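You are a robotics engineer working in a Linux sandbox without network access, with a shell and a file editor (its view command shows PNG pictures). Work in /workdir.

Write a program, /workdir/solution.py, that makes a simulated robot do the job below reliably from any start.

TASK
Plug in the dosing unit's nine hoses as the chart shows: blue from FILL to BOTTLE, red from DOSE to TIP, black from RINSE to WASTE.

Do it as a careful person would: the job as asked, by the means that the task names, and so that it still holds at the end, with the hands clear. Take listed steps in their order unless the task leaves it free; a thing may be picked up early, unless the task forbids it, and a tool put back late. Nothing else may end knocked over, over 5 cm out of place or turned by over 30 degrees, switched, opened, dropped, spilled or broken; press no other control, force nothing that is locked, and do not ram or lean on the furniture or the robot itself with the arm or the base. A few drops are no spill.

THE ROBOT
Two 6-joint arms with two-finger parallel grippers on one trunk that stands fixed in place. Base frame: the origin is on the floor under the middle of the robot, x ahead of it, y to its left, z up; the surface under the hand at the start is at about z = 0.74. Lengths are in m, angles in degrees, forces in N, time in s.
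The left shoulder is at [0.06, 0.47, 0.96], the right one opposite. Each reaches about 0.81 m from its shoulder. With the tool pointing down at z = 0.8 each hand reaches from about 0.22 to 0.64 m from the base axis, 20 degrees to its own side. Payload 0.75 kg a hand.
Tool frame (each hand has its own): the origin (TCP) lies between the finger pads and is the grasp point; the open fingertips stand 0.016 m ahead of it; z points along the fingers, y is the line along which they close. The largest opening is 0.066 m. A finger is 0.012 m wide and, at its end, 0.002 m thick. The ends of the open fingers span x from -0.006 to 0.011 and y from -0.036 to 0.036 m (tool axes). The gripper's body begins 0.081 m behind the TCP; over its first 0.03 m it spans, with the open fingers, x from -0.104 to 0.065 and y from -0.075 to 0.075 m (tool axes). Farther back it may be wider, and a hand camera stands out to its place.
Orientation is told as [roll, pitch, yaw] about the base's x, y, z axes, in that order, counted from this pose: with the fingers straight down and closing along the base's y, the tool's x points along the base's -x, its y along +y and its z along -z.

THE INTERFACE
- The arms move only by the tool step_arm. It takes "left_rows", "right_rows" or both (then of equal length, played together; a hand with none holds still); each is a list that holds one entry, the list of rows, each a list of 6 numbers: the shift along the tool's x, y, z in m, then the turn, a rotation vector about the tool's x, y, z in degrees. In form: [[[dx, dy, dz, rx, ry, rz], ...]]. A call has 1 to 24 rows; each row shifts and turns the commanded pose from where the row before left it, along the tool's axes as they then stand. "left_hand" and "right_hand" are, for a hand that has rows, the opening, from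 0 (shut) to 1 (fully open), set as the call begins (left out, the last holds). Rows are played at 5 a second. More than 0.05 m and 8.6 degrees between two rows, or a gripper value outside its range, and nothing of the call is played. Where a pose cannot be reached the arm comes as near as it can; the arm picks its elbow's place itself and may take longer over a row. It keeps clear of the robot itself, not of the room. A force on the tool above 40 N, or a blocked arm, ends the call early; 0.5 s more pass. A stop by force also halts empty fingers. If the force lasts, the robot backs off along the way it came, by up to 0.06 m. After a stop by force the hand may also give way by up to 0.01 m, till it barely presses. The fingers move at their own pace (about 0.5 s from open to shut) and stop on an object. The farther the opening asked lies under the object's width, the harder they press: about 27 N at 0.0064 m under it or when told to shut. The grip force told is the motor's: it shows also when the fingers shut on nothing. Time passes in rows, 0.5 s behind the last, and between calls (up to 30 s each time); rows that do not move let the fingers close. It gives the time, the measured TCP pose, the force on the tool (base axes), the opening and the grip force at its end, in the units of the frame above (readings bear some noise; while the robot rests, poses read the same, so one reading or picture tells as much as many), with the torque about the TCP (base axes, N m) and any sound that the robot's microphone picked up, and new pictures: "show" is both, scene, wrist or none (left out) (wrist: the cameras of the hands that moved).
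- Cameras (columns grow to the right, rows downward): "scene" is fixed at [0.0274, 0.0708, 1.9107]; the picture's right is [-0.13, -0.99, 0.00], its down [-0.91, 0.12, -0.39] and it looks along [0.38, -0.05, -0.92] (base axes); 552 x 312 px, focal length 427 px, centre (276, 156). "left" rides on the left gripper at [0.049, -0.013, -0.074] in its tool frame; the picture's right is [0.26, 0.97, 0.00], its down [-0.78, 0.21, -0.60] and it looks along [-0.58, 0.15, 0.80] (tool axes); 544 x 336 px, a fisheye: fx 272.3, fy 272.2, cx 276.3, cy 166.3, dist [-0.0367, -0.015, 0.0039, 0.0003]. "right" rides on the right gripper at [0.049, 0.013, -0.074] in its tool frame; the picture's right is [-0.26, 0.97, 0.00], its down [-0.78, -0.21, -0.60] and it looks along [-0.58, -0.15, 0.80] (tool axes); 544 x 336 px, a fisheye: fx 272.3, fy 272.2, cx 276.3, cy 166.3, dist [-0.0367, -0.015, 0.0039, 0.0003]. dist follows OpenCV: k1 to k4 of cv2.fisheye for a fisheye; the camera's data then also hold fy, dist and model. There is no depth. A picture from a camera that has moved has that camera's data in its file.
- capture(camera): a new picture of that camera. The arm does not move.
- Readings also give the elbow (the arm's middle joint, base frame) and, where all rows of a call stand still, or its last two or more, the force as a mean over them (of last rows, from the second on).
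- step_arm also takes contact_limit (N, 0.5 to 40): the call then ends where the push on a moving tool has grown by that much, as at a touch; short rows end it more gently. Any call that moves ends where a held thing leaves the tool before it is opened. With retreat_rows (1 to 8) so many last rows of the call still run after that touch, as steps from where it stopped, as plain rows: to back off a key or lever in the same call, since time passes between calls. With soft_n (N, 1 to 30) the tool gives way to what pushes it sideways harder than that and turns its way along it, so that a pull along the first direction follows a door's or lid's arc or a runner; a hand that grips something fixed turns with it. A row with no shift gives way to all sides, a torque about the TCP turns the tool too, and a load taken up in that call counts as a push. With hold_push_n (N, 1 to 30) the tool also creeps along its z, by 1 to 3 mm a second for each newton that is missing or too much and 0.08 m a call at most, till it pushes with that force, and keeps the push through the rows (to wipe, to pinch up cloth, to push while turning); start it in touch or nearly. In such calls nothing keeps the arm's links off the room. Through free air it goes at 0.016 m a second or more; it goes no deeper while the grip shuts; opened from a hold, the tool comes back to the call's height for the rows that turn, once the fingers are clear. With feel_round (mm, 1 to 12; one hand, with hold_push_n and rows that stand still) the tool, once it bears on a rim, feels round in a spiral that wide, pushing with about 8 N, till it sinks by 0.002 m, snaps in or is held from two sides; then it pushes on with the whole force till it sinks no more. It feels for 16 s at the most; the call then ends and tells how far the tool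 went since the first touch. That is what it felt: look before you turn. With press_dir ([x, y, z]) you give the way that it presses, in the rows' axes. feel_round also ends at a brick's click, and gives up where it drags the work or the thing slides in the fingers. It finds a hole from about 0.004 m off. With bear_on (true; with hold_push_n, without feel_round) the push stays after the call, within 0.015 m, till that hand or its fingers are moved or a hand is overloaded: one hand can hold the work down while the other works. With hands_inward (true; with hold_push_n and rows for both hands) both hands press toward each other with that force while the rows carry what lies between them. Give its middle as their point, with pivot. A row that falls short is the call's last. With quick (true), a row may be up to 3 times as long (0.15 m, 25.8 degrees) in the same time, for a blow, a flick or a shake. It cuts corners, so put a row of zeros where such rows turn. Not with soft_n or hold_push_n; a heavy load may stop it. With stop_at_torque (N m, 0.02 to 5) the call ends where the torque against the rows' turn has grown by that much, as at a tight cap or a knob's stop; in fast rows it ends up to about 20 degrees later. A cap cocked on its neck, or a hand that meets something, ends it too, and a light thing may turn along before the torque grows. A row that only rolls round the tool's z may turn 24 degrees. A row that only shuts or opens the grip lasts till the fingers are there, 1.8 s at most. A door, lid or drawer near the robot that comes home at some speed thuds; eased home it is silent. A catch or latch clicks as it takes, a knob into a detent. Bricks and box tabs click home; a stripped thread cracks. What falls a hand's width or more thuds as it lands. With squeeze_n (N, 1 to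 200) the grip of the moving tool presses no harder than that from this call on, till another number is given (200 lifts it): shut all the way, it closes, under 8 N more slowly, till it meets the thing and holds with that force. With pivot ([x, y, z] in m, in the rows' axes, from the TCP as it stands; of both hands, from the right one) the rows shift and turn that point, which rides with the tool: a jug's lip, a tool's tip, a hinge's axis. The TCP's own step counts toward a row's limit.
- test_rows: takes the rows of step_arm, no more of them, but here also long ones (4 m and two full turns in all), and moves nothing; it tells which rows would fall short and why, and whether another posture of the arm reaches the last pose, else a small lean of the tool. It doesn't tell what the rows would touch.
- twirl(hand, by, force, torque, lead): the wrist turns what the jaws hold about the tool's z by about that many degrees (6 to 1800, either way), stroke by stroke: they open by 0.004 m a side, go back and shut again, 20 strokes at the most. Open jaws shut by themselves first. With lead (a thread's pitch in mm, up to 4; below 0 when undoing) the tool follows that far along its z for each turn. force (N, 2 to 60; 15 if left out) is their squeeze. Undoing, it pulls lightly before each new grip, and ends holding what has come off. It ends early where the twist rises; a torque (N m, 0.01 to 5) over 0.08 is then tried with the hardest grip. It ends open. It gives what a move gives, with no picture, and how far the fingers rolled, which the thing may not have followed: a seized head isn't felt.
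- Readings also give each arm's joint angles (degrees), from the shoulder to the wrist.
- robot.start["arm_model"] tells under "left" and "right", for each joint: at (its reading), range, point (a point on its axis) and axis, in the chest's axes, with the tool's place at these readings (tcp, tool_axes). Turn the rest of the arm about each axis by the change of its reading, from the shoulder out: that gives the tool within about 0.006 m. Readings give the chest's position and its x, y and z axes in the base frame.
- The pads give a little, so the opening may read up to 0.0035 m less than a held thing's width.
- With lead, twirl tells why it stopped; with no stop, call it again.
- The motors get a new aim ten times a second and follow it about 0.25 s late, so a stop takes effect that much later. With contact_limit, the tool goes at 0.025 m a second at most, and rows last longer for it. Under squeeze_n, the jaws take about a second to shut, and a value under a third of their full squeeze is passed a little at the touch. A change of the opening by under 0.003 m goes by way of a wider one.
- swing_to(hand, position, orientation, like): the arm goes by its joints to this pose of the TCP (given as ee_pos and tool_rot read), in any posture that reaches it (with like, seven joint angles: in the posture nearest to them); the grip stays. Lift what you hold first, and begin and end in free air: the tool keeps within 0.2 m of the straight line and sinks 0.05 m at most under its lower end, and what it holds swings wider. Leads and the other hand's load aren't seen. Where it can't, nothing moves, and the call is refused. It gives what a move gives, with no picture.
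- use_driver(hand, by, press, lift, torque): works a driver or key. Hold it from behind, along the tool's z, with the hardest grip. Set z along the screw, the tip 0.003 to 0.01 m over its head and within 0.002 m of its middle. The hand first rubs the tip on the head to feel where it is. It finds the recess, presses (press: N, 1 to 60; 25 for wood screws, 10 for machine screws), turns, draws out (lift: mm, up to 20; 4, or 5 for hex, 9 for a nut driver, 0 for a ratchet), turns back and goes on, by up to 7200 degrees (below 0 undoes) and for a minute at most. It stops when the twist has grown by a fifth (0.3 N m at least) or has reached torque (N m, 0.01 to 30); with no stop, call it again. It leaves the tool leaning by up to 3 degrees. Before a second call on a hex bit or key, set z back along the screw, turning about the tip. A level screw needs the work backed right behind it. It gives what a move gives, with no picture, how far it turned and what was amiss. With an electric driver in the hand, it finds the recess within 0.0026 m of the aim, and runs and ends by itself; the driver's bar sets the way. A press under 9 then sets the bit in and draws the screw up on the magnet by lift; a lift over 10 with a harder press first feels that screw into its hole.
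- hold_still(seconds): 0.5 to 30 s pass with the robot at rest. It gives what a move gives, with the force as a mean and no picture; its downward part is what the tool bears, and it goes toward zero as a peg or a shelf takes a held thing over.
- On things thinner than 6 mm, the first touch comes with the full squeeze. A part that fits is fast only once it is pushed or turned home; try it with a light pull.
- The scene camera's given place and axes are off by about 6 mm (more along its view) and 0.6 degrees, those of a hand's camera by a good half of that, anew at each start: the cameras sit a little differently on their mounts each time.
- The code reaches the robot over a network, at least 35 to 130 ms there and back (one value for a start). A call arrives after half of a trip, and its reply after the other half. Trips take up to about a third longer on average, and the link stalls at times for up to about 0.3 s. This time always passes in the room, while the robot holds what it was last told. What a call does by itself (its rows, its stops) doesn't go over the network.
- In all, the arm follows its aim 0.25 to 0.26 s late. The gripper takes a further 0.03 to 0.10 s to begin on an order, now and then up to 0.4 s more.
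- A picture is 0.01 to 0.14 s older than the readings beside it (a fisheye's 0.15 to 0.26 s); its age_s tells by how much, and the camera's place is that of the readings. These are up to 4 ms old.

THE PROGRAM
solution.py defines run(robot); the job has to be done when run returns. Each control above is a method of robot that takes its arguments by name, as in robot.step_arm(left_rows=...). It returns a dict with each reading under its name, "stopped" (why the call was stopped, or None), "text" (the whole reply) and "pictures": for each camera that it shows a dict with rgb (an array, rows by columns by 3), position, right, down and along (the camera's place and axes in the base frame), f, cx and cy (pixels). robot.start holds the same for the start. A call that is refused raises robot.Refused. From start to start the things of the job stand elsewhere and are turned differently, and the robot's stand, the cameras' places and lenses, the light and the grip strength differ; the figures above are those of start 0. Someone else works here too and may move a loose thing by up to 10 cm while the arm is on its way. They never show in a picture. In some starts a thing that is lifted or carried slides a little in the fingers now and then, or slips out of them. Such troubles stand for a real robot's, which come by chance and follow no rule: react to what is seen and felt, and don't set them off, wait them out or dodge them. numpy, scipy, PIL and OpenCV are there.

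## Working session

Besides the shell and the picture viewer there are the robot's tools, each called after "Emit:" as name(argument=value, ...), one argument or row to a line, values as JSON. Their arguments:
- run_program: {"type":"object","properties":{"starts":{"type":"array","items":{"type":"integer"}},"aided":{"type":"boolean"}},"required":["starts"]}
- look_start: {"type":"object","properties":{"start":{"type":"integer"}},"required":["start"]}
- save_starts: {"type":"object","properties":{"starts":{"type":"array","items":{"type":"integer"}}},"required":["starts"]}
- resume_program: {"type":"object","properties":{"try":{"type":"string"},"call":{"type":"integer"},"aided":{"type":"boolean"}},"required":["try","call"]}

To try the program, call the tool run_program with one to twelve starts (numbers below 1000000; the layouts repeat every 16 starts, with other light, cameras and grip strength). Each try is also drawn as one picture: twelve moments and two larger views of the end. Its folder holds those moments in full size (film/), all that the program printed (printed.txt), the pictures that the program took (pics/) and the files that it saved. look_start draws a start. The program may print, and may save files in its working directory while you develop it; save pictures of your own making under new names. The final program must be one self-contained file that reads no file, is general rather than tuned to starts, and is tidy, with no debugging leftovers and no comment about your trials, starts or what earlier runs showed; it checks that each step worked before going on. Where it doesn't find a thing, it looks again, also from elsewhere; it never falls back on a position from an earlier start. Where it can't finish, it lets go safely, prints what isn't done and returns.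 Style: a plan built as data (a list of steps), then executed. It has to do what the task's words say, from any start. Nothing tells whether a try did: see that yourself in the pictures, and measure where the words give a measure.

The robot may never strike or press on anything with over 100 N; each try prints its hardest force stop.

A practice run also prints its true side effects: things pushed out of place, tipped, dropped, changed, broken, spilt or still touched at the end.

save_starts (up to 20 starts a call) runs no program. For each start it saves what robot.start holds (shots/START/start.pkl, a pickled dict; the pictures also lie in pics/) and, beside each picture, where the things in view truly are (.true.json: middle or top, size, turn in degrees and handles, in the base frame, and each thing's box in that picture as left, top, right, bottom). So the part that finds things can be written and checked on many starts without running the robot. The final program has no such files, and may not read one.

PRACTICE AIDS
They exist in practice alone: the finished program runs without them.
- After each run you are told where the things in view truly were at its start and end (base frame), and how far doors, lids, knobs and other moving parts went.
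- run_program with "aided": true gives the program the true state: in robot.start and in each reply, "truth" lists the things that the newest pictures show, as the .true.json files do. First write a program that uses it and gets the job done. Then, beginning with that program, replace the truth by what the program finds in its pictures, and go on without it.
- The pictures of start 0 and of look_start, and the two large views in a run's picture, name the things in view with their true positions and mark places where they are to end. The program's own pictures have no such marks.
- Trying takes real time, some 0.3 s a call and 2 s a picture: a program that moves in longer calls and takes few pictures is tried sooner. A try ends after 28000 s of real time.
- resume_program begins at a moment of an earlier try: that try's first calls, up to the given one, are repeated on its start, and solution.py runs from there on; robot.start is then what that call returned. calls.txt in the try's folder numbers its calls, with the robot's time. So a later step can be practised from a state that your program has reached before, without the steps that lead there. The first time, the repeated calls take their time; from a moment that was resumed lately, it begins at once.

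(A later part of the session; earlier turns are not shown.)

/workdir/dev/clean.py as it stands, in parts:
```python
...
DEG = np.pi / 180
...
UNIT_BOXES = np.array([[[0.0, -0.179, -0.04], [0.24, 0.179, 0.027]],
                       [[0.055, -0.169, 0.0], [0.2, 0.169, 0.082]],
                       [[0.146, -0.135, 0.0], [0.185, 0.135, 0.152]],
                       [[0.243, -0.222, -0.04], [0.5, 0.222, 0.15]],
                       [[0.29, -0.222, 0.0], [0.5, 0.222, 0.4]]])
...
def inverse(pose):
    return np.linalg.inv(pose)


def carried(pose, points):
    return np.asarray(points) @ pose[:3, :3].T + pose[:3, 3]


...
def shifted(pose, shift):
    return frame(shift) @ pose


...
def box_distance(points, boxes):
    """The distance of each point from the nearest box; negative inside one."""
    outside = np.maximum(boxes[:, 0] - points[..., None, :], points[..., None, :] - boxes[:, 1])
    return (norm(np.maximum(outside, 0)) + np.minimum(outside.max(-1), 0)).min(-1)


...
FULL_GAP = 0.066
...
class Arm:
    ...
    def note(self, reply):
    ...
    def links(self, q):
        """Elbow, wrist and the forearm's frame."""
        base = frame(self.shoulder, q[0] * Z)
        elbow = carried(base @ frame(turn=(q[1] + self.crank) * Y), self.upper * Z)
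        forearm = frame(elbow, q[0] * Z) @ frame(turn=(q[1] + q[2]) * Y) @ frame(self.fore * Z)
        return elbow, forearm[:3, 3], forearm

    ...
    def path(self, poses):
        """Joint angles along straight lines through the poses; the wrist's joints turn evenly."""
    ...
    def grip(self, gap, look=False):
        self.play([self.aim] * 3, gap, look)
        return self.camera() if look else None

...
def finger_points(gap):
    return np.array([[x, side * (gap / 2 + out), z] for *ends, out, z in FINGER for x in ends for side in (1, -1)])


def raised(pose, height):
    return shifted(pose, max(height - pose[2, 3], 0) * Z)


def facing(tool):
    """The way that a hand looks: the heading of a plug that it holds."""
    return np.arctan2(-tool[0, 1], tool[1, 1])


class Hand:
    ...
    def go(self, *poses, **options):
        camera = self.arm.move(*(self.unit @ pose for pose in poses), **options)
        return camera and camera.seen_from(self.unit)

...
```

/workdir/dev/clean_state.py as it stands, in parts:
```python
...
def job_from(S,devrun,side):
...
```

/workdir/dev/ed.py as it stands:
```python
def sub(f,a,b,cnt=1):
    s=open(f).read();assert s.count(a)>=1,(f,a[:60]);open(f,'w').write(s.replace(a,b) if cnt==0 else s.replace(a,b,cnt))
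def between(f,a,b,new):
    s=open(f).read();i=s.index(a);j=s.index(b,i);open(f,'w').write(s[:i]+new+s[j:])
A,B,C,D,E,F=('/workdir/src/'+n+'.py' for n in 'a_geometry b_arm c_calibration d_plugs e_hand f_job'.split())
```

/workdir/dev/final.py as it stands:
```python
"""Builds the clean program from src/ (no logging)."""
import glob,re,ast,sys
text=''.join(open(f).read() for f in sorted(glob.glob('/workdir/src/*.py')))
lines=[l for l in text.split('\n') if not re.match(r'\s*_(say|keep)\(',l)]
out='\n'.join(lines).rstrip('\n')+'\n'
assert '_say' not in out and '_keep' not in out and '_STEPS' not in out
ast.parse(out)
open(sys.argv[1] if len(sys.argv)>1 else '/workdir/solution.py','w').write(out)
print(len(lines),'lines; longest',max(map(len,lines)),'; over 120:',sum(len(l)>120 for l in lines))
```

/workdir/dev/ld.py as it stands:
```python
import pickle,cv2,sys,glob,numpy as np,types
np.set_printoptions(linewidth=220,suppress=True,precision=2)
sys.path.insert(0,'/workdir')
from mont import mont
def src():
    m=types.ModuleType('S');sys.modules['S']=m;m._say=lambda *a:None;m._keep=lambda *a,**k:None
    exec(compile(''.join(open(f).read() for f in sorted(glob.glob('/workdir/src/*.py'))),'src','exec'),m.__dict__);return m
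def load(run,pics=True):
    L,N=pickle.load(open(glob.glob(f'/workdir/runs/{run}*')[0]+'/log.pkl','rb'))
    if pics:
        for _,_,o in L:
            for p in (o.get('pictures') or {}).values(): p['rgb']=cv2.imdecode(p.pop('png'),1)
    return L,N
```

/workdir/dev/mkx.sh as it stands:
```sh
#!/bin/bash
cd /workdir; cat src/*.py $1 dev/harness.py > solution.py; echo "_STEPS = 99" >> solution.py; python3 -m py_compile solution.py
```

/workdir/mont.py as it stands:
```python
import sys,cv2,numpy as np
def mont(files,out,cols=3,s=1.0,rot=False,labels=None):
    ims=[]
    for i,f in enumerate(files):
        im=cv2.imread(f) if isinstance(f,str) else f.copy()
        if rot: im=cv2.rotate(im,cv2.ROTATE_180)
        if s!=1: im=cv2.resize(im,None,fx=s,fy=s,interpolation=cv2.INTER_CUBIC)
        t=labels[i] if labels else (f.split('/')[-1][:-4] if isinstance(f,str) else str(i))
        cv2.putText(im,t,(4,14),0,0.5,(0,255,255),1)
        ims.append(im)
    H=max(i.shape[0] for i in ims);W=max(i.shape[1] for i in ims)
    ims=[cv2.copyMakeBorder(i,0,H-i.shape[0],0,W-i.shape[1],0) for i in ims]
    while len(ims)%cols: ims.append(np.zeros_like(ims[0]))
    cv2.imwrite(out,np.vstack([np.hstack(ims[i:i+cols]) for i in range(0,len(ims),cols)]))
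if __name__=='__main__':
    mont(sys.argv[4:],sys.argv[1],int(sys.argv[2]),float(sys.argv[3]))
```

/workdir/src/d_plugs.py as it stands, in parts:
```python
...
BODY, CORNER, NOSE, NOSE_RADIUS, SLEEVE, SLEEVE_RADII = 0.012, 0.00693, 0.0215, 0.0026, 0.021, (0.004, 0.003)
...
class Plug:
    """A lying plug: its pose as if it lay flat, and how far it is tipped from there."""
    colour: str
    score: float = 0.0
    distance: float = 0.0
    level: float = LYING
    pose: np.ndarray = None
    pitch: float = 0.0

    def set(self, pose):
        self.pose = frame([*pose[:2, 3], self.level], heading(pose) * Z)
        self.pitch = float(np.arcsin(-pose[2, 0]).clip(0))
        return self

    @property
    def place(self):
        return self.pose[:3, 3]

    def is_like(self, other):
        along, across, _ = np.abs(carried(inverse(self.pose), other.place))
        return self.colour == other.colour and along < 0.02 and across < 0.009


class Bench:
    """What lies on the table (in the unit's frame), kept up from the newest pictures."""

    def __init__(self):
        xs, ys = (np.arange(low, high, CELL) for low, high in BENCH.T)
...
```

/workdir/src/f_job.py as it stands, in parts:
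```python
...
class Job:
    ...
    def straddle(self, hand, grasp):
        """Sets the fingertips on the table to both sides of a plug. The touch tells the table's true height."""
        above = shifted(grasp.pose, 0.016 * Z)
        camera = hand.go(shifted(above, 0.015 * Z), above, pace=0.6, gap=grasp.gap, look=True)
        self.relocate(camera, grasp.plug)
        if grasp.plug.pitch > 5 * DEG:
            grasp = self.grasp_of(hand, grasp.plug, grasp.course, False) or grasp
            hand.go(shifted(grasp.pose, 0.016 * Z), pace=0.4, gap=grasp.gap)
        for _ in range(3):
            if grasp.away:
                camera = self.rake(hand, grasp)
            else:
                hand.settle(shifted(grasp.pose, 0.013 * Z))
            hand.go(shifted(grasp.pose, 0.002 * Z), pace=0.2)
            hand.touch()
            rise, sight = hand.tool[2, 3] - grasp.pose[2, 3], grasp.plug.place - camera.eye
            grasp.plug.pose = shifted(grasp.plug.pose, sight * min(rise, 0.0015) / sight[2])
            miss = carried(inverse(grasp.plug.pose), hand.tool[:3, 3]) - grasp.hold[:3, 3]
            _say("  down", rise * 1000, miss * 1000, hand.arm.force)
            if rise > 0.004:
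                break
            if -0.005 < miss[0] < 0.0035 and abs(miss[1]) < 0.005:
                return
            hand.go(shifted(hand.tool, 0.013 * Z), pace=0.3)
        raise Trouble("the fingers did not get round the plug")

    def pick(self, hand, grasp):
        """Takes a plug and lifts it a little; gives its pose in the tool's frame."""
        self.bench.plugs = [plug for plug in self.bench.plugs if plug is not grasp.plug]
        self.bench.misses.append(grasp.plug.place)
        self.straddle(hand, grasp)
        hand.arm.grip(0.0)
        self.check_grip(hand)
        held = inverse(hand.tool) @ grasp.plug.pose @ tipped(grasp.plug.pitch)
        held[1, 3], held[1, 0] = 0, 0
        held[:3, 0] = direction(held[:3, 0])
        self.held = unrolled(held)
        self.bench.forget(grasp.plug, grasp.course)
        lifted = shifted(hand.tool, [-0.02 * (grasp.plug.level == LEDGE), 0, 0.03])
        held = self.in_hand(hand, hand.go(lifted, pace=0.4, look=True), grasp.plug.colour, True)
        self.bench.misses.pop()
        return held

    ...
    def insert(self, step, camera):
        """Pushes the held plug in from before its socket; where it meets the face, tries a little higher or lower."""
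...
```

```bash
cd /workdir; grep -v "steer\|    push\|touch\|inspect" runs/042_start510012/dbg.txt | cut -c1-220; ls runs/042_start510012/pics | grep png | tr '\n' ' '
```

```text
[0 1731.1] resumed 041_start510012:040_start510012:882:10 1731.1
[1 1731.9] ===== red hose into ACID DOSE left
[1 1731.9] search
[3 1740.4] search
[6 1755.1] search
[9 1768.4] search
[12 1781.8] search
[13 1785.5] search
[15 1794.7] search
[16 1798.3] search
[17 1802.5] search
[18 1806.6] search
[19 1810.9] search
[20 1816.3] search
[21 1820.8] search
[22 1825.1] search
[23 1829.1] search
[25 1838.8] ledge 0.57 [ 31.99 148.23  31.  ] 2.79 14.88
[26 1842.7] stray [  5.5 215.  -28. ] 0.44 [  0.26 214.22 -28.  ] 61.47 32.74 3.04
[27 1851.4] stray [  5.5 215.  -28. ] 0.37 [  2.21 213.87 -28.  ] 59.44 31.91 2.73
[29 1857.7]   relocate [-0.02 -0.46  7.09] [-2.   35.47  1.26] 0.45
[40 1866.7]   down -3.61 [-2.29 -3.71 -0.  ] [0.8 0.4 0.3]
[42 1870.3]   held [-1.24 -0.1  -1.25] off [-3.13 -0.1   3.76 -2.57 -0.2  -0.28] scores 0.23 0.37 SLID 9.7
[42 1870.3] TROUBLE the plug sits too askew in the fingers
[44 1873.8] landing 0.21 72.0 [-109.58  321.97  -28.  ] [3.48 2.33 1.12 0.85 0.55 0.26 0.21 0.39 0.58 0.78 0.97 1.17 1.37 1.56]
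[49 1887.3] search
[50 1893.1] hover [-105.56  289.51  -28.  ] 135.27 pitch 0.18 cost 1.2 gap 32.0 away 0
[52 1900.8]   relocate [-5.48  0.67  3.9 ] [-2.82 20.73  0.49] 0.43
[58 1907.2]   down -2.03 [-0.12 -0.08 -0.  ] [0.8 0.  2.2]
[60 1911.0]   held [-2.2  -0.    5.59] off [ 0.24 -0.    0.25  0.8   0.96  0.44] scores 0.43 0.44  11.2
[62 1918.8]   alone blue 0
[62 1918.8]   align 22 [-0.43  0.29 -1.11]
[62 1918.8]   held [-1.85 -0.02  5.16] off [-0.48 -0.02  0.28  1.95  0.04  0.41] scores 0.4 0.41  11.2
[63 1920.3]   align 25 [-0.51  0.25 -0.93]
[63 1920.3]   held [-1.83 -0.06  5.16] off [-0.5  -0.05  0.27  1.49 -0.43  0.24] scores 0.38 0.38  11.2
[82 1937.4]   seated ['heard: snap']
[86 1950.8] wall 278.53 cpu 30.24
1000_left.png 1001_left.png 1002_left.png 1010_left.png 1012_left.png 1013_left.png 1033_left.png 1035_left.png 1037_right.png 951_left.png 955_left.png 958_left.png 961_left.png 962_left.png 964_left.png 965_left.png 966_left.png 967_left.png 968_left.png 969_left.png 970_left.png 971_left.png 972_left.png 973_left.png 974_left.png 975_left.png 977_left.png 979_left.png 992_left.png 999_left.png 
```

```bash
cd /workdir; python3 - <<'E'
import mont
r='runs/042_start510012/pics/'
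mont.mont([r+f'{n}.png' for n in ('975_left','977_left','979_left','992_left','999_left','1002_left','1010_left','1012_left','1035_left')],'v/a.png',3,1.0)
E
sed -n '/\[29 /,/\[44 /p' runs/042_start510012/dbg.txt | cut -c1-200
```

```text
[29 1857.7]   relocate [-0.02 -0.46  7.09] [-2.   35.47  1.26] 0.45
[31 1859.7]     touch -13.13 [-5.8  4.4  2.8]
[32 1860.5]     touch -13.63 [-5.5  4.2  3.6]
[33 1861.2]     touch -15.14 [-5.9  3.3  4.1]
[34 1862.0]     touch -16.64 [-5.8  4.1  3.9]
[35 1862.7]     touch -18.11 [-5.9  5.4  4. ]
[36 1863.5]     touch -19.33 [-4.9  4.4  2.6]
[37 1864.2]     touch -20.71 [-6.1  5.6  3.9]
[38 1865.0]     touch -20.83 [-6.4  6.1  5.1]
[40 1866.7]   down -3.61 [-2.29 -3.71 -0.  ] [0.8 0.4 0.3]
[42 1870.3]   held [-1.24 -0.1  -1.25] off [-3.13 -0.1   3.76 -2.57 -0.2  -0.28] scores 0.23 0.37 SLID 9.7
[42 1870.3] TROUBLE the plug sits too askew in the fingers
[44 1873.8] landing 0.21 72.0 [-109.58  321.97  -28.  ] [3.48 2.33 1.12 0.85 0.55 0.26 0.21 0.39 0.58 0.78 0.97 1.17 1.37 1.56]
```

View /workdir/v/a.png

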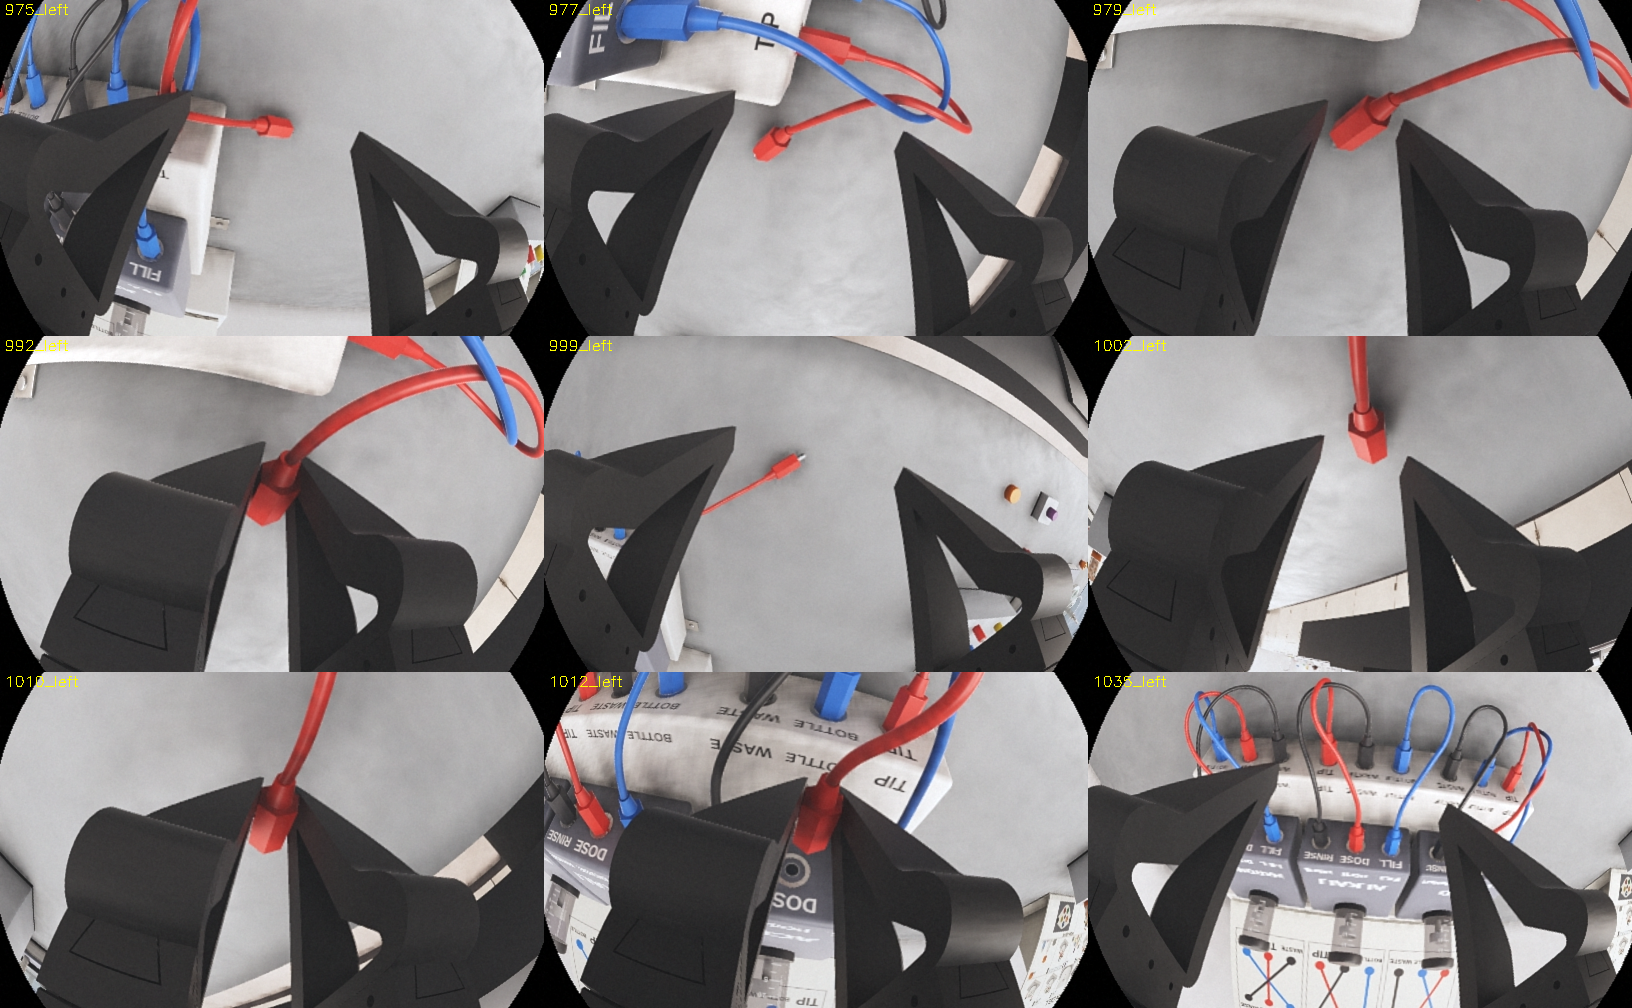

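```bash
cd /workdir; python3 - <<'E'
import sys; sys.path.insert(0,'dev')
from ed import *
sub(F,'''        self.straddle(hand, grasp)
        hand.arm.grip(0.0)
''','''        self.straddle(hand, grasp)
        if grasp.plug.pitch > 22 * DEG:
            hand.go(shifted(hand.tool, BODY * np.sin(grasp.plug.pitch) * Z), pace=0.2)
        hand.arm.grip(0.0)
''')
E
dev/mkx.sh dev/x20.py
```

```text
(no output)
```

Emit:
resume_program(
  try="040_start510012",
  call=882,
)

```text
start 510012: the program ran to its end; ended at 2113 s after 87 calls; force stops 1, the hardest at 47 N; side effects: none; picture: runs/043_start510012/film.png
truly, at the start (base frame, m): blue hose middle [0.51, 0.188, 0.744]; blue hose plug middle [0.399, 0.141, 0.747], turned -156.0 degrees; blue hose plug middle [0.623, 0.231, 0.746], turned -71.0 degrees; blue hose middle [0.47, -0.384, 0.743]; blue hose plug middle [0.351, -0.367, 0.746], turned 157.0 degrees; blue hose plug middle [0.589, -0.402, 0.746], turned -169.0 degrees; blue hose middle [0.494, 0.275, 0.743]; blue hose plug middle [0.374, 0.271, 0.746], turned 145.0 degrees; blue hose plug middle [0.614, 0.279, 0.746], turned -153.0 degrees; red hose middle [0.381, -0.509, 0.743]; red hose plug middle [0.261, -0.513, 0.746], turned 176.0 degrees; red hose plug middle [0.501, -0.505, 0.746], turned -167.0 degrees; red hose middle [0.426, 0.264, 0.744]; red hose plug middle [0.306, 0.252, 0.746], turned -90.0 degrees; red hose plug middle [0.546, 0.275, 0.75], turned 87.0 degrees; red hose middle [0.415, -0.264, 0.743]
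truly, at the end (base frame, m): blue hose middle [0.381, 0.073, 0.796]; blue hose plug middle [0.468, 0.075, 0.831], turned -177.0 degrees; blue hose plug middle [0.413, 0.041, 0.776], turned -28.0 degrees; blue hose middle [0.381, -0.198, 0.804]; blue hose plug middle [0.413, -0.225, 0.776], turned -99.0 degrees; blue hose plug middle [0.468, -0.157, 0.831], turned 73.0 degrees; blue hose middle [0.381, -0.03, 0.795]; blue hose plug middle [0.468, -0.041, 0.832], turned 96.0 degrees; blue hose plug middle [0.413, -0.041, 0.775], turned -73.0 degrees; red hose middle [0.38, -0.099, 0.803]; red hose plug middle [0.468, -0.075, 0.832], turned -89.0 degrees; red hose plug middle [0.413, -0.109, 0.776], turned -66.0 degrees; red hose middle [0.373, 0.091, 0.788]; red hose plug middle [0.428, 0.139, 0.753], turned -71.0 degrees; red hose plug middle [0.413, 0.075, 0.776], turned 7.0 degrees; red hose middle [0.382, -0.207, 0.804]
red hose into ACID DOSE: the left arm stopped: stopped in row 7 (left hand): the force on the tool passed its limit at 47 N (the readings are from after the stop); the commanded pose is now the measured one
red hose into ACID DOSE: no red plug lies where it can be taken
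red hose into ACID DOSE: no red plug lies where it can be taken
red hose into ACID DOSE: no red hose lies where it can be taken
left: ['red hose into ACID DOSE']
```

```bash
cd /workdir; grep -v "steer\|    push\|touch\|inspect" runs/043_start510012/dbg.txt | cut -c1-220; ls runs/043_start510012/pics | grep png | tr '\n' ' '
```

```text
[0 1731.1] resumed 041_start510012:040_start510012:882:10 1731.1
[1 1731.9] ===== red hose into ACID DOSE left
[1 1731.9] search
[3 1740.3] search
[6 1755.5] search
[9 1769.3] search
[12 1783.3] search
[13 1787.3] search
[15 1796.9] search
[16 1800.8] search
[17 1805.1] search
[18 1809.3] search
[19 1813.8] search
[20 1819.3] search
[21 1823.9] search
[22 1828.3] search
[23 1832.4] search
[25 1842.7] ledge 0.54 [ 36.09 147.18  31.  ] -3.64 14.64
[26 1846.5] stray [  5.5 215.  -28. ] 0.43 [ -0.11 213.63 -28.  ] 60.17 33.36 2.6
[27 1855.3] stray [  5.5 215.  -28. ] 0.39 [  2.58 214.24 -28.  ] 58.96 30.71 2.82
[29 1861.5] TROUBLE the left arm stopped: stopped in row 7 (left hand): the force on the tool passed its limit at 47 N (the readings are from after the stop); the commanded pose is now the measured one
[35 1871.4] search
[36 1877.5] search
[39 1892.6] search
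[42 1906.5] search
[45 1920.4] search
[46 1924.5] search
[48 1934.2] search
[49 1938.1] search
[50 1942.4] search
[51 1946.6] search
[52 1951.2] search
[53 1956.8] search
[54 1961.2] search
[55 1965.7] search
[56 1969.8] search
[58 1980.1] ledge 0.57 [ 31.08 148.04  31.  ] 2.5 14.93
[59 1984.0] stray [  5.5 215.  -28. ] 0.43 [  0.61 213.82 -28.  ] 60.34 33.28 None
[59 1984.0] TROUBLE no red plug lies where it can be taken
[59 1984.0] ===== red hose into ACID DOSE left
[59 1984.0] search
[60 1992.9] search
[63 2008.1] search
[66 2022.0] search
[69 2036.0] search
[70 2040.0] search
[72 2049.6] search
[73 2053.5] search
[74 2057.7] search
[75 2061.7] search
[76 2065.9] search
[77 2071.1] search
[78 2075.4] search
[79 2079.6] search
[80 2083.4] search
[82 2092.9] ledge 0.56 [ 33.8 148.4  31. ] 2.93 14.8
[83 2096.5] stray [  7.  216.5 -28. ] 0.43 [  0.12 213.82 -28.  ] 60.4 33.06 None
[83 2096.5] TROUBLE no red plug lies where it can be taken
[83 2096.5] landing 0.32 72.0 [-109.58  321.97  -28.  ] [3.48 2.36 1.2  0.97 0.69 0.4  0.32 0.48 0.64 0.82 1.   1.19 1.38 1.57]
[83 2096.5] TROUBLE no red hose lies where it can be taken
[87 2112.8] wall 458.05 cpu 77.32
1000_left.png 1001_left.png 1002_left.png 1003_left.png 1004_left.png 1005_left.png 1006_left.png 1007_left.png 1008_left.png 1009_left.png 1010_left.png 1011_left.png 1014_left.png 1018_left.png 1021_left.png 1022_left.png 1024_left.png 1025_left.png 1026_left.png 1027_left.png 1028_left.png 1029_left.png 1030_left.png 1031_left.png 1032_left.png 1033_left.png 1034_left.png 1035_left.png 1036_left.png 1037_left.png 1039_right.png 952_left.png 955_left.png 958_left.png 961_left.png 962_left.png 964_left.png 965_left.png 966_left.png 967_left.png 968_left.png 969_left.png 971_left.png 972_left.png 973_left.png 974_left.png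 975_left.png 976_left.png 977_left.png 979_left.png 985_left.png 986_left.png 989_left.png 992_left.png 996_left.png 997_left.png 999_left.png 
```

```bash
cd /workdir; cat > t78.py <<'E'
import sys;sys.path.insert(0,'dev')
from clean_state import *
S=src()
job,steps,nom=job_from(S,'041_start510012','left'); hand=job.hands[0]
for run in ('042_start510012','043_start510012'):
    L,N=load(run,False); print(run)
    for c in range(26,32):
        o=L[c][2]; hand.arm.note(o); T=hand.tool
        pts=S.carried(T,np.vstack([S.finger_points(0.03),S.HULL])); d=S.box_distance(pts,S.OBSTACLES); i=d.argmin()
        q=hand.arm.joints; el,wr,_=hand.arm.links(q)
        print(c,L[c][0],len(L[c][1].get('left_rows',[[]])[0]),T[:3,3]*1000,round(S.facing(T)/S.DEG),T[:3,2],'F',hand.arm.force,o['left_ft_torque'],'clear %.4f'%d[i],pts[i]*1000,np.vstack([S.finger_points(0.03),S.HULL])[i]*1000,'q',np.array(o['left_joint angles']),'wrist',S.carried(S.inverse(hand.unit),wr)*1000,o['stopped'])
E
python3 t78.py; python3 - <<'E'
import mont
mont.mont(['runs/043_start510012/pics/977_left.png','runs/043_start510012/pics/979_left.png','runs/042_start510012/pics/977_left.png','runs/042_start510012/pics/979_left.png'],'v/a.png',2,1.0)
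E
```

```text
042_start510012
26 step_arm 11 [-48.47 205.01  50.37] 0 [ 0.21  0.   -0.98] F [1.3 0.  3.8] [0.14, 0.2, 0.06] clear 0.0410 [-39.24 187.04  35.96] [ -6. -18.  16.] q [50.  26.9  0.  99.1 -8.1 45.3 63.2] wrist [-90.26 204.8  245.68] None
27 step_arm 24 [-16.54 186.4   48.13] 89 [-0.   -0.22 -0.98] F [ 0.  -0.6  3. ] [0.15, 0.16, -0.09] clear 0.0071 [  1.32 175.83  34.05] [  7. -18.  16.] q [ 40.9  32.2   0.   90.   17.4  48.  127.4] wrist [-15.98 230.23 242.99] None
28 step_arm 1 [-14.57 185.94  47.27] 88 [-0.01 -0.21 -0.98] F [-8.1  6.4  2.5] [-0.15, -0.12, 0.09] clear 0.0061 [  3.02 175.07  33.09] [  7. -18.  16.] q [ 40.9  32.8   0.   89.   16.9  49.  126.4] wrist [-12.91 227.81 242.56] None
29 step_arm 10 [  2.07 217.46  -1.28] 87 [-0.02 -0.2  -0.98] F [ 1.2 -0.6  3.3] [0.12, 0.16, -0.11] clear 0.0086 [ 60.35 176.09  86.9 ] [ 55.5  -59.69 -79.  ] q [ 36.6  37.4   0.   91.7  18.9  43.3 119.1] wrist [  5.38 257.67 194.33] None
30 step_arm 1 [  3.22 216.9   -2.79] 88 [-0.   -0.21 -0.98] F [ 3.1 -2.   3.6] [0.15, 0.13, -0.12] clear 0.0088 [ 61.23 176.81  86.16] [ 55.5  -59.69 -79.  ] q [ 36.6  37.5   0.   92.   18.8  42.3 119.7] wrist [  4.19 258.25 192.61] None
31 step_arm 2 [  3.74 215.08 -13.13] 88 [-0.   -0.2  -0.98] F [-5.8  4.4  2.8] [0.11, 0.07, -0.06] clear 0.0058 [ 49.18 161.31  78.49] [ 70. -47. -79.] q [ 36.9  39.    0.   91.5  18.8  41.3 120.4] wrist [  4.63 255.62 182.45] None
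043_start510012
26 step_arm 11 [-49.97 203.18  50.79] 0 [ 0.21 -0.01 -0.98] F [ 1.2 -0.1  3.8] [0.14, 0.2, 0.06] clear 0.0424 [-40.87 185.03  36.52] [ -6. -18.  16.] q [50.3 26.8  0.  99.3 -8.  45.  62.9] wrist [-92.1  204.62 246.02] None
27 step_arm 23 [-17.32 187.41  47.83] 88 [-0.01 -0.23 -0.97] F [ 0.3 -0.8  3.1] [0.15, 0.16, -0.09] clear 0.0068 [  0.34 176.47  33.78] [  7. -18.  16.] q [ 40.6  32.1   0.   90.5  18.2  47.8 125.8] wrist [-15.51 232.56 242.38] None
28 step_arm 1 [-15.22 190.38  40.09] 87 [-0.02 -0.29 -0.96] F [ 8.2 -6.6 -2.2] [0.12, 0.15, -0.11] clear -0.0003 [  2.16 178.22  26.7 ] [  7. -18.  16.] q [ 38.9  32.1   0.   93.   23.7  44.3 118.7] wrist [-11.66 247.68 231.39] None
29 step_arm 9 [-13.36 192.11  38.62] 84 [-0.03 -0.33 -0.94] F [-3.4  3.9  6.4] [-0.16, -0.18, 0.09] clear -0.0007 [  3.34 178.34  25.95] [  7. -18.  16.] q [ 37.6  32.1   0.   94.1  28.1  43.2 110.7] wrist [ -7.34 258.22 227.  ] stopped in row 7 (left hand): the force on the tool passed its limit at 47 N (the readings are from after the stop); the commanded pose is now the measured one
30 step_arm 2 [-12.3  189.42  40.26] 84 [-0.03 -0.34 -0.94] F [-2.1  0.6 -3.3] [0.06, 0.1, -0.05] clear 0.0008 [  4.47 175.51  27.84] [  7. -18.  16.] q [ 37.5  32.1   0.   93.9  29.   42.9 110.1] wrist [ -6.98 258.24 227.69] None
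31 step_arm 2 [-11.65 187.28  41.9 ] 84 [-0.03 -0.36 -0.93] F [ 0.3  1.3 -2.8] [0.14, 0.12, -0.14] clear 0.0027 [  5.13 173.22  29.67] [  7. -18.  16.] q [ 37.4  32.1   0.   93.9  30.   42.6 109.5] wrist [ -6.32 258.75 228.33] None
```

View /workdir/v/a.png

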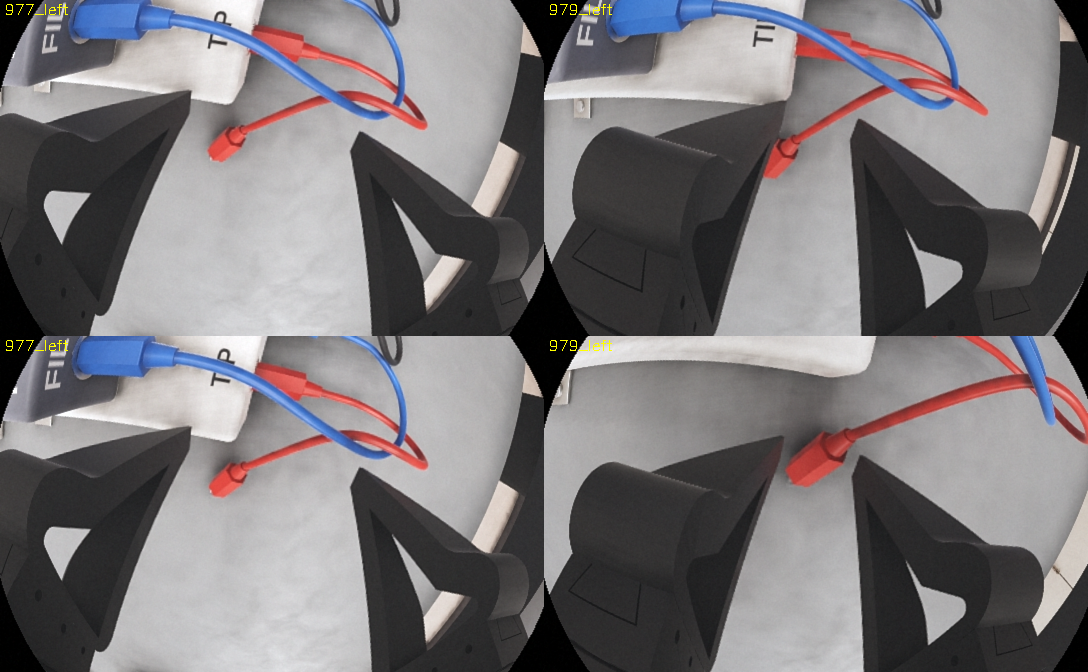

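```bash
cd /workdir; python3 - <<'E'
import sys; sys.path.insert(0,'dev')
from ed import *
sub(F,'''    @property
    def hover(self):
        return self.plug.pose @ shifted(self.hold, [-0.035, 0, 0.065])
''','''    @property
    def behind(self):
        return self.plug.pose @ shifted(self.hold, [-0.035, 0, 0.065])

    @property
    def cramped(self):
        """Whether the fingertips would graze the housing on their slanting way down."""
        return box_distance(carried(self.behind, finger_points(FULL_GAP)[:4]), UNIT_BOXES[:1]).min() < 0.016

    @property
    def hover(self):
        return shifted(self.behind, 0.022 * self.cramped * Z)
''')
sub(F,'''        above = shifted(grasp.pose, 0.016 * Z)
''','''        above = shifted(grasp.pose, 0.016 * Z)
        if grasp.cramped:
            hand.go(raised(above, grasp.hover[2, 3]), pace=0.4, gap=grasp.gap)
''')
s=open('dev/x20.py').read()
E
dev/mkx.sh dev/x20.py; python3 dev/names.py; python3 t77.py 2>&1 | tail -6
```

```text
undefined {} {}
unused ['_STEPS']
view (array([-48.79, 208.56,  49.42]), np.float64(-0.0), array([ 0.21,  0.  , -0.98]))
860 0.126 0.38 [  1.36 213.92 -28.  ] 60 33 room 0.03 (np.float64(0.76), 66, True) 2.5s
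781 0.165 0.45 [  2.63 215.13 -28.  ] 61 33 room 0.03 (np.float64(0.61), 67, True) 2.4s
882 0.246 0.42 [  3.18 216.79 -28.  ] 60 32 room 0.03 (np.float64(0.69), 66, True) 2.5s
888 0.243 0.37 [  3.1 216.9 -28. ] 59 20 room 0.03 None 2.5s
846 0.285 0.42 [  4.91 214.25 -28.  ] -85 10 room 0.03 (np.float64(1.57), -57, True) 2.5s
```

Emit:
resume_program(
  try="040_start510012",
  call=882,
)

```text
start 510012: the program ran to its end; ended at 1912 s after 69 calls; force stops 0; side effects: none; picture: runs/044_start510012/film.png
truly, at the start (base frame, m): blue hose middle [0.51, 0.188, 0.744]; blue hose plug middle [0.399, 0.141, 0.747], turned -156.0 degrees; blue hose plug middle [0.623, 0.231, 0.746], turned -71.0 degrees; blue hose middle [0.47, -0.384, 0.743]; blue hose plug middle [0.351, -0.367, 0.746], turned 157.0 degrees; blue hose plug middle [0.589, -0.402, 0.746], turned -169.0 degrees; blue hose middle [0.494, 0.275, 0.743]; blue hose plug middle [0.374, 0.271, 0.746], turned 145.0 degrees; blue hose plug middle [0.614, 0.279, 0.746], turned -153.0 degrees; red hose middle [0.381, -0.509, 0.743]; red hose plug middle [0.261, -0.513, 0.746], turned 176.0 degrees; red hose plug middle [0.501, -0.505, 0.746], turned -167.0 degrees; red hose middle [0.426, 0.264, 0.744]; red hose plug middle [0.306, 0.252, 0.746], turned -90.0 degrees; red hose plug middle [0.546, 0.275, 0.75], turned 87.0 degrees; red hose middle [0.415, -0.264, 0.743]
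truly, at the end (base frame, m): blue hose middle [0.386, 0.05, 0.809]; blue hose plug middle [0.468, 0.075, 0.831], turned -175.0 degrees; blue hose plug middle [0.413, 0.041, 0.776], turned -47.0 degrees; blue hose middle [0.381, -0.198, 0.804]; blue hose plug middle [0.413, -0.225, 0.776], turned -99.0 degrees; blue hose plug middle [0.468, -0.157, 0.831], turned 73.0 degrees; blue hose middle [0.381, -0.03, 0.795]; blue hose plug middle [0.468, -0.041, 0.832], turned 96.0 degrees; blue hose plug middle [0.413, -0.041, 0.775], turned -73.0 degrees; red hose middle [0.38, -0.099, 0.803]; red hose plug middle [0.468, -0.075, 0.832], turned -89.0 degrees; red hose plug middle [0.413, -0.109, 0.776], turned -66.0 degrees; red hose middle [0.378, 0.053, 0.807]; red hose plug middle [0.468, 0.041, 0.832], turned -90.0 degrees; red hose plug middle [0.413, 0.075, 0.776], turned 12.0 degrees; red hose middle [0.382, -0.207, 0.804]
left: []
```

```bash
cd /workdir; grep -v "steer\|    push\|touch\|inspect\|search" runs/044_start510012/dbg.txt | cut -c1-170; cp -r src dev/src_v11; cp dev/clean.py dev/clean_v10.py; python3 dev/final.py; python3 dev/names.py; md5sum solution.py dev/clean.py; diff dev/clean_v10.py solution.py; grep -n "_say\|_keep\|open(\|pickle" solution.py; awk 'length>120' solution.py | wc -l; python3 -c "import ast;ast.parse(open('solution.py').read())"
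```

```text
[0 1731.1] resumed 041_start510012:040_start510012:882:10 1731.1
[1 1731.9] ===== red hose into ACID DOSE left
[25 1840.8] ledge 0.54 [ 32.11 148.1   31.  ] 2.85 14.88
[26 1844.8] stray [  7.  216.5 -28. ] 0.42 [ -0.09 214.08 -28.  ] 61.64 32.9 2.33
[27 1852.7] stray [  7.  216.5 -28. ] 0.4 [  2.   214.24 -28.  ] 59.52 32.87 0.72
[30 1861.4]   relocate [-0.21 -0.26  7.2 ] [-0.9  35.62  0.83] 0.42
[41 1870.7]   down -4.43 [-0.7  -0.22 -0.  ] [ 5.9 -2.3  3.7]
[44 1875.3]   held [-0.21  0.07 10.46] off [-0.72  0.07  0.91  0.91 -1.76  0.14] scores 0.41 0.43  11.3
[45 1880.3]   alone blue 0
[45 1880.3]   align 24 [-0.74  0.54 -0.66]
[45 1880.3]   held [-0.1   0.05 10.25] off [-0.14 -0.02  0.19  0.62 -0.03  0.27] scores 0.46 0.46  11.3
[46 1881.8]   align 32 [ 0.18  0.66 -1.19]
[46 1881.8]   held [ 0.01 -0.01 10.16] off [-0.27 -0.07  0.26 -0.04 -0.1   0.17] scores 0.49 0.49  11.3
[65 1898.8]   seated ['heard: snap']
[69 1912.2] wall 284.91 cpu 28.43
1876 lines; longest 120 ; over 120: 0
undefined {} {}
unused ['run']
ce715d4efd4c01e5a5d203319f4d4964  solution.py
6f0619a29608dd741ea3a89b51f894a2  dev/clean.py
626a627,628
> # How much of the blurred map of its colour a plug fills at the least.
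> THICK = {"blue": 0.62, "red": 0.62, "black": 0.45}
849a852,856
>     def lumps(self, colour, socket):
>         """The thick places of a colour within a hose's length of a socket, the thickest first."""
>         thickness = self.thickness(colour) * (norm(self.points - SOCKETS[socket]) < HOSE)
>         return [[*self.points[spot][:2], LYING] for spot in maxima(thickness, 21, THICK[colour])]
> 
856c863
<         for spot in maxima(thickness, 11, 0.45 if colour == "black" else 0.62)[:12]:
---
>         for spot in maxima(thickness, 11, THICK[colour])[:12]:
1199c1206
<     def hover(self):
---
>     def behind(self):
1201a1209,1217
>     @property
>     def cramped(self):
>         """Whether the fingertips would graze the housing on their slanting way down."""
>         return box_distance(carried(self.behind, finger_points(FULL_GAP)[:4]), UNIT_BOXES[:1]).min() < 0.016
> 
>     @property
>     def hover(self):
>         return shifted(self.behind, 0.022 * self.cramped * Z)
> 
1390a1407,1428
>     def stray_grasp(self, step):
>         """Searches for the last free plug of a colour, which hangs nose down if its hose lies over a loop.
>         Gives the way to take it once two pictures agree on its pose, or None."""
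>         hand, colour = step.hand, step.colour
>         if list(self.seated.values()).count(colour) < 2 * len(MODULES) - 1:
>             return None
>         for place in self.bench.lumps(colour, step.partner)[:4]:
>             pose, last = hand.view(place, 0.14), None
>             for _ in range(3):
>                 if pose is None:
>                     break
>                 camera = self.look(hand, pose)
>                 score, found, roll = search_plug(camera, colour, frame(place), lattice(0.015, 0.015, 0, step=0.0012),
>                                                  lying_turns(range(0, 360, 10), range(0, 41, 10)), True)
>                 plug = Plug(colour, 2 * score).set(fit_plug(camera, colour, found, roll, LYING_SPREAD, True))
>                 grasp = self.grasp_of(hand, plug, self.bench.trace(plug)[0], True) if score > 0.22 else None
>                 pose = grasp.hover if grasp and hand.gets_to(grasp.hover) else None
>                 if pose is not None and last and last.is_like(plug) and last.pose[:, 0] @ plug.pose[:, 0] > 0.9:
>                     return grasp
>                 last = plug
>         return None
> 
1410c1448
<         grasp = self.ledge_grasp(step) if step.partner in self.seated else None
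---
>         grasp = (self.ledge_grasp(step) or self.stray_grasp(step)) if step.partner in self.seated else None
1418,1419c1456,1458
<         score, pose, roll = search_plug(camera, plug.colour, plug.pose, lattice(0.008, 0.005, 0, step=0.0007),
<                                         lying_turns((0, 4, -4, 8, -8), (0, 6, 12, 18)), True)
---
>         turns = lying_turns((0, 4, -4, 8, -8), np.arange(0, max(plug.pitch / DEG + 9, 19), 6))
>         shifts = lattice(0.008, 0.005, 0, step=0.0007)
>         score, pose, roll = search_plug(camera, plug.colour, plug.pose, shifts, turns, True)
1439a1479,1480
>         if grasp.cramped:
>             hand.go(raised(above, grasp.hover[2, 3]), pace=0.4, gap=grasp.gap)
1466a1508,1509
>         if grasp.plug.pitch > 22 * DEG:
>             hand.go(shifted(hand.tool, BODY * np.sin(grasp.plug.pitch) * Z), pace=0.2)
1572c1615,1616
<         bow = [frame([-0.065, lower[1] + 0.14 * side, 0.05], np.clip(winding, -50 * DEG, 50 * DEG) * Z) @ grip,
---
>         out = side * np.clip(norm(start[:2, 3] - lower[:2]), 0.07, 0.14)
>         bow = [frame([-0.065, lower[1] + out, 0.05], np.clip(winding, -50 * DEG, 50 * DEG) * Z) @ grip,
0
```

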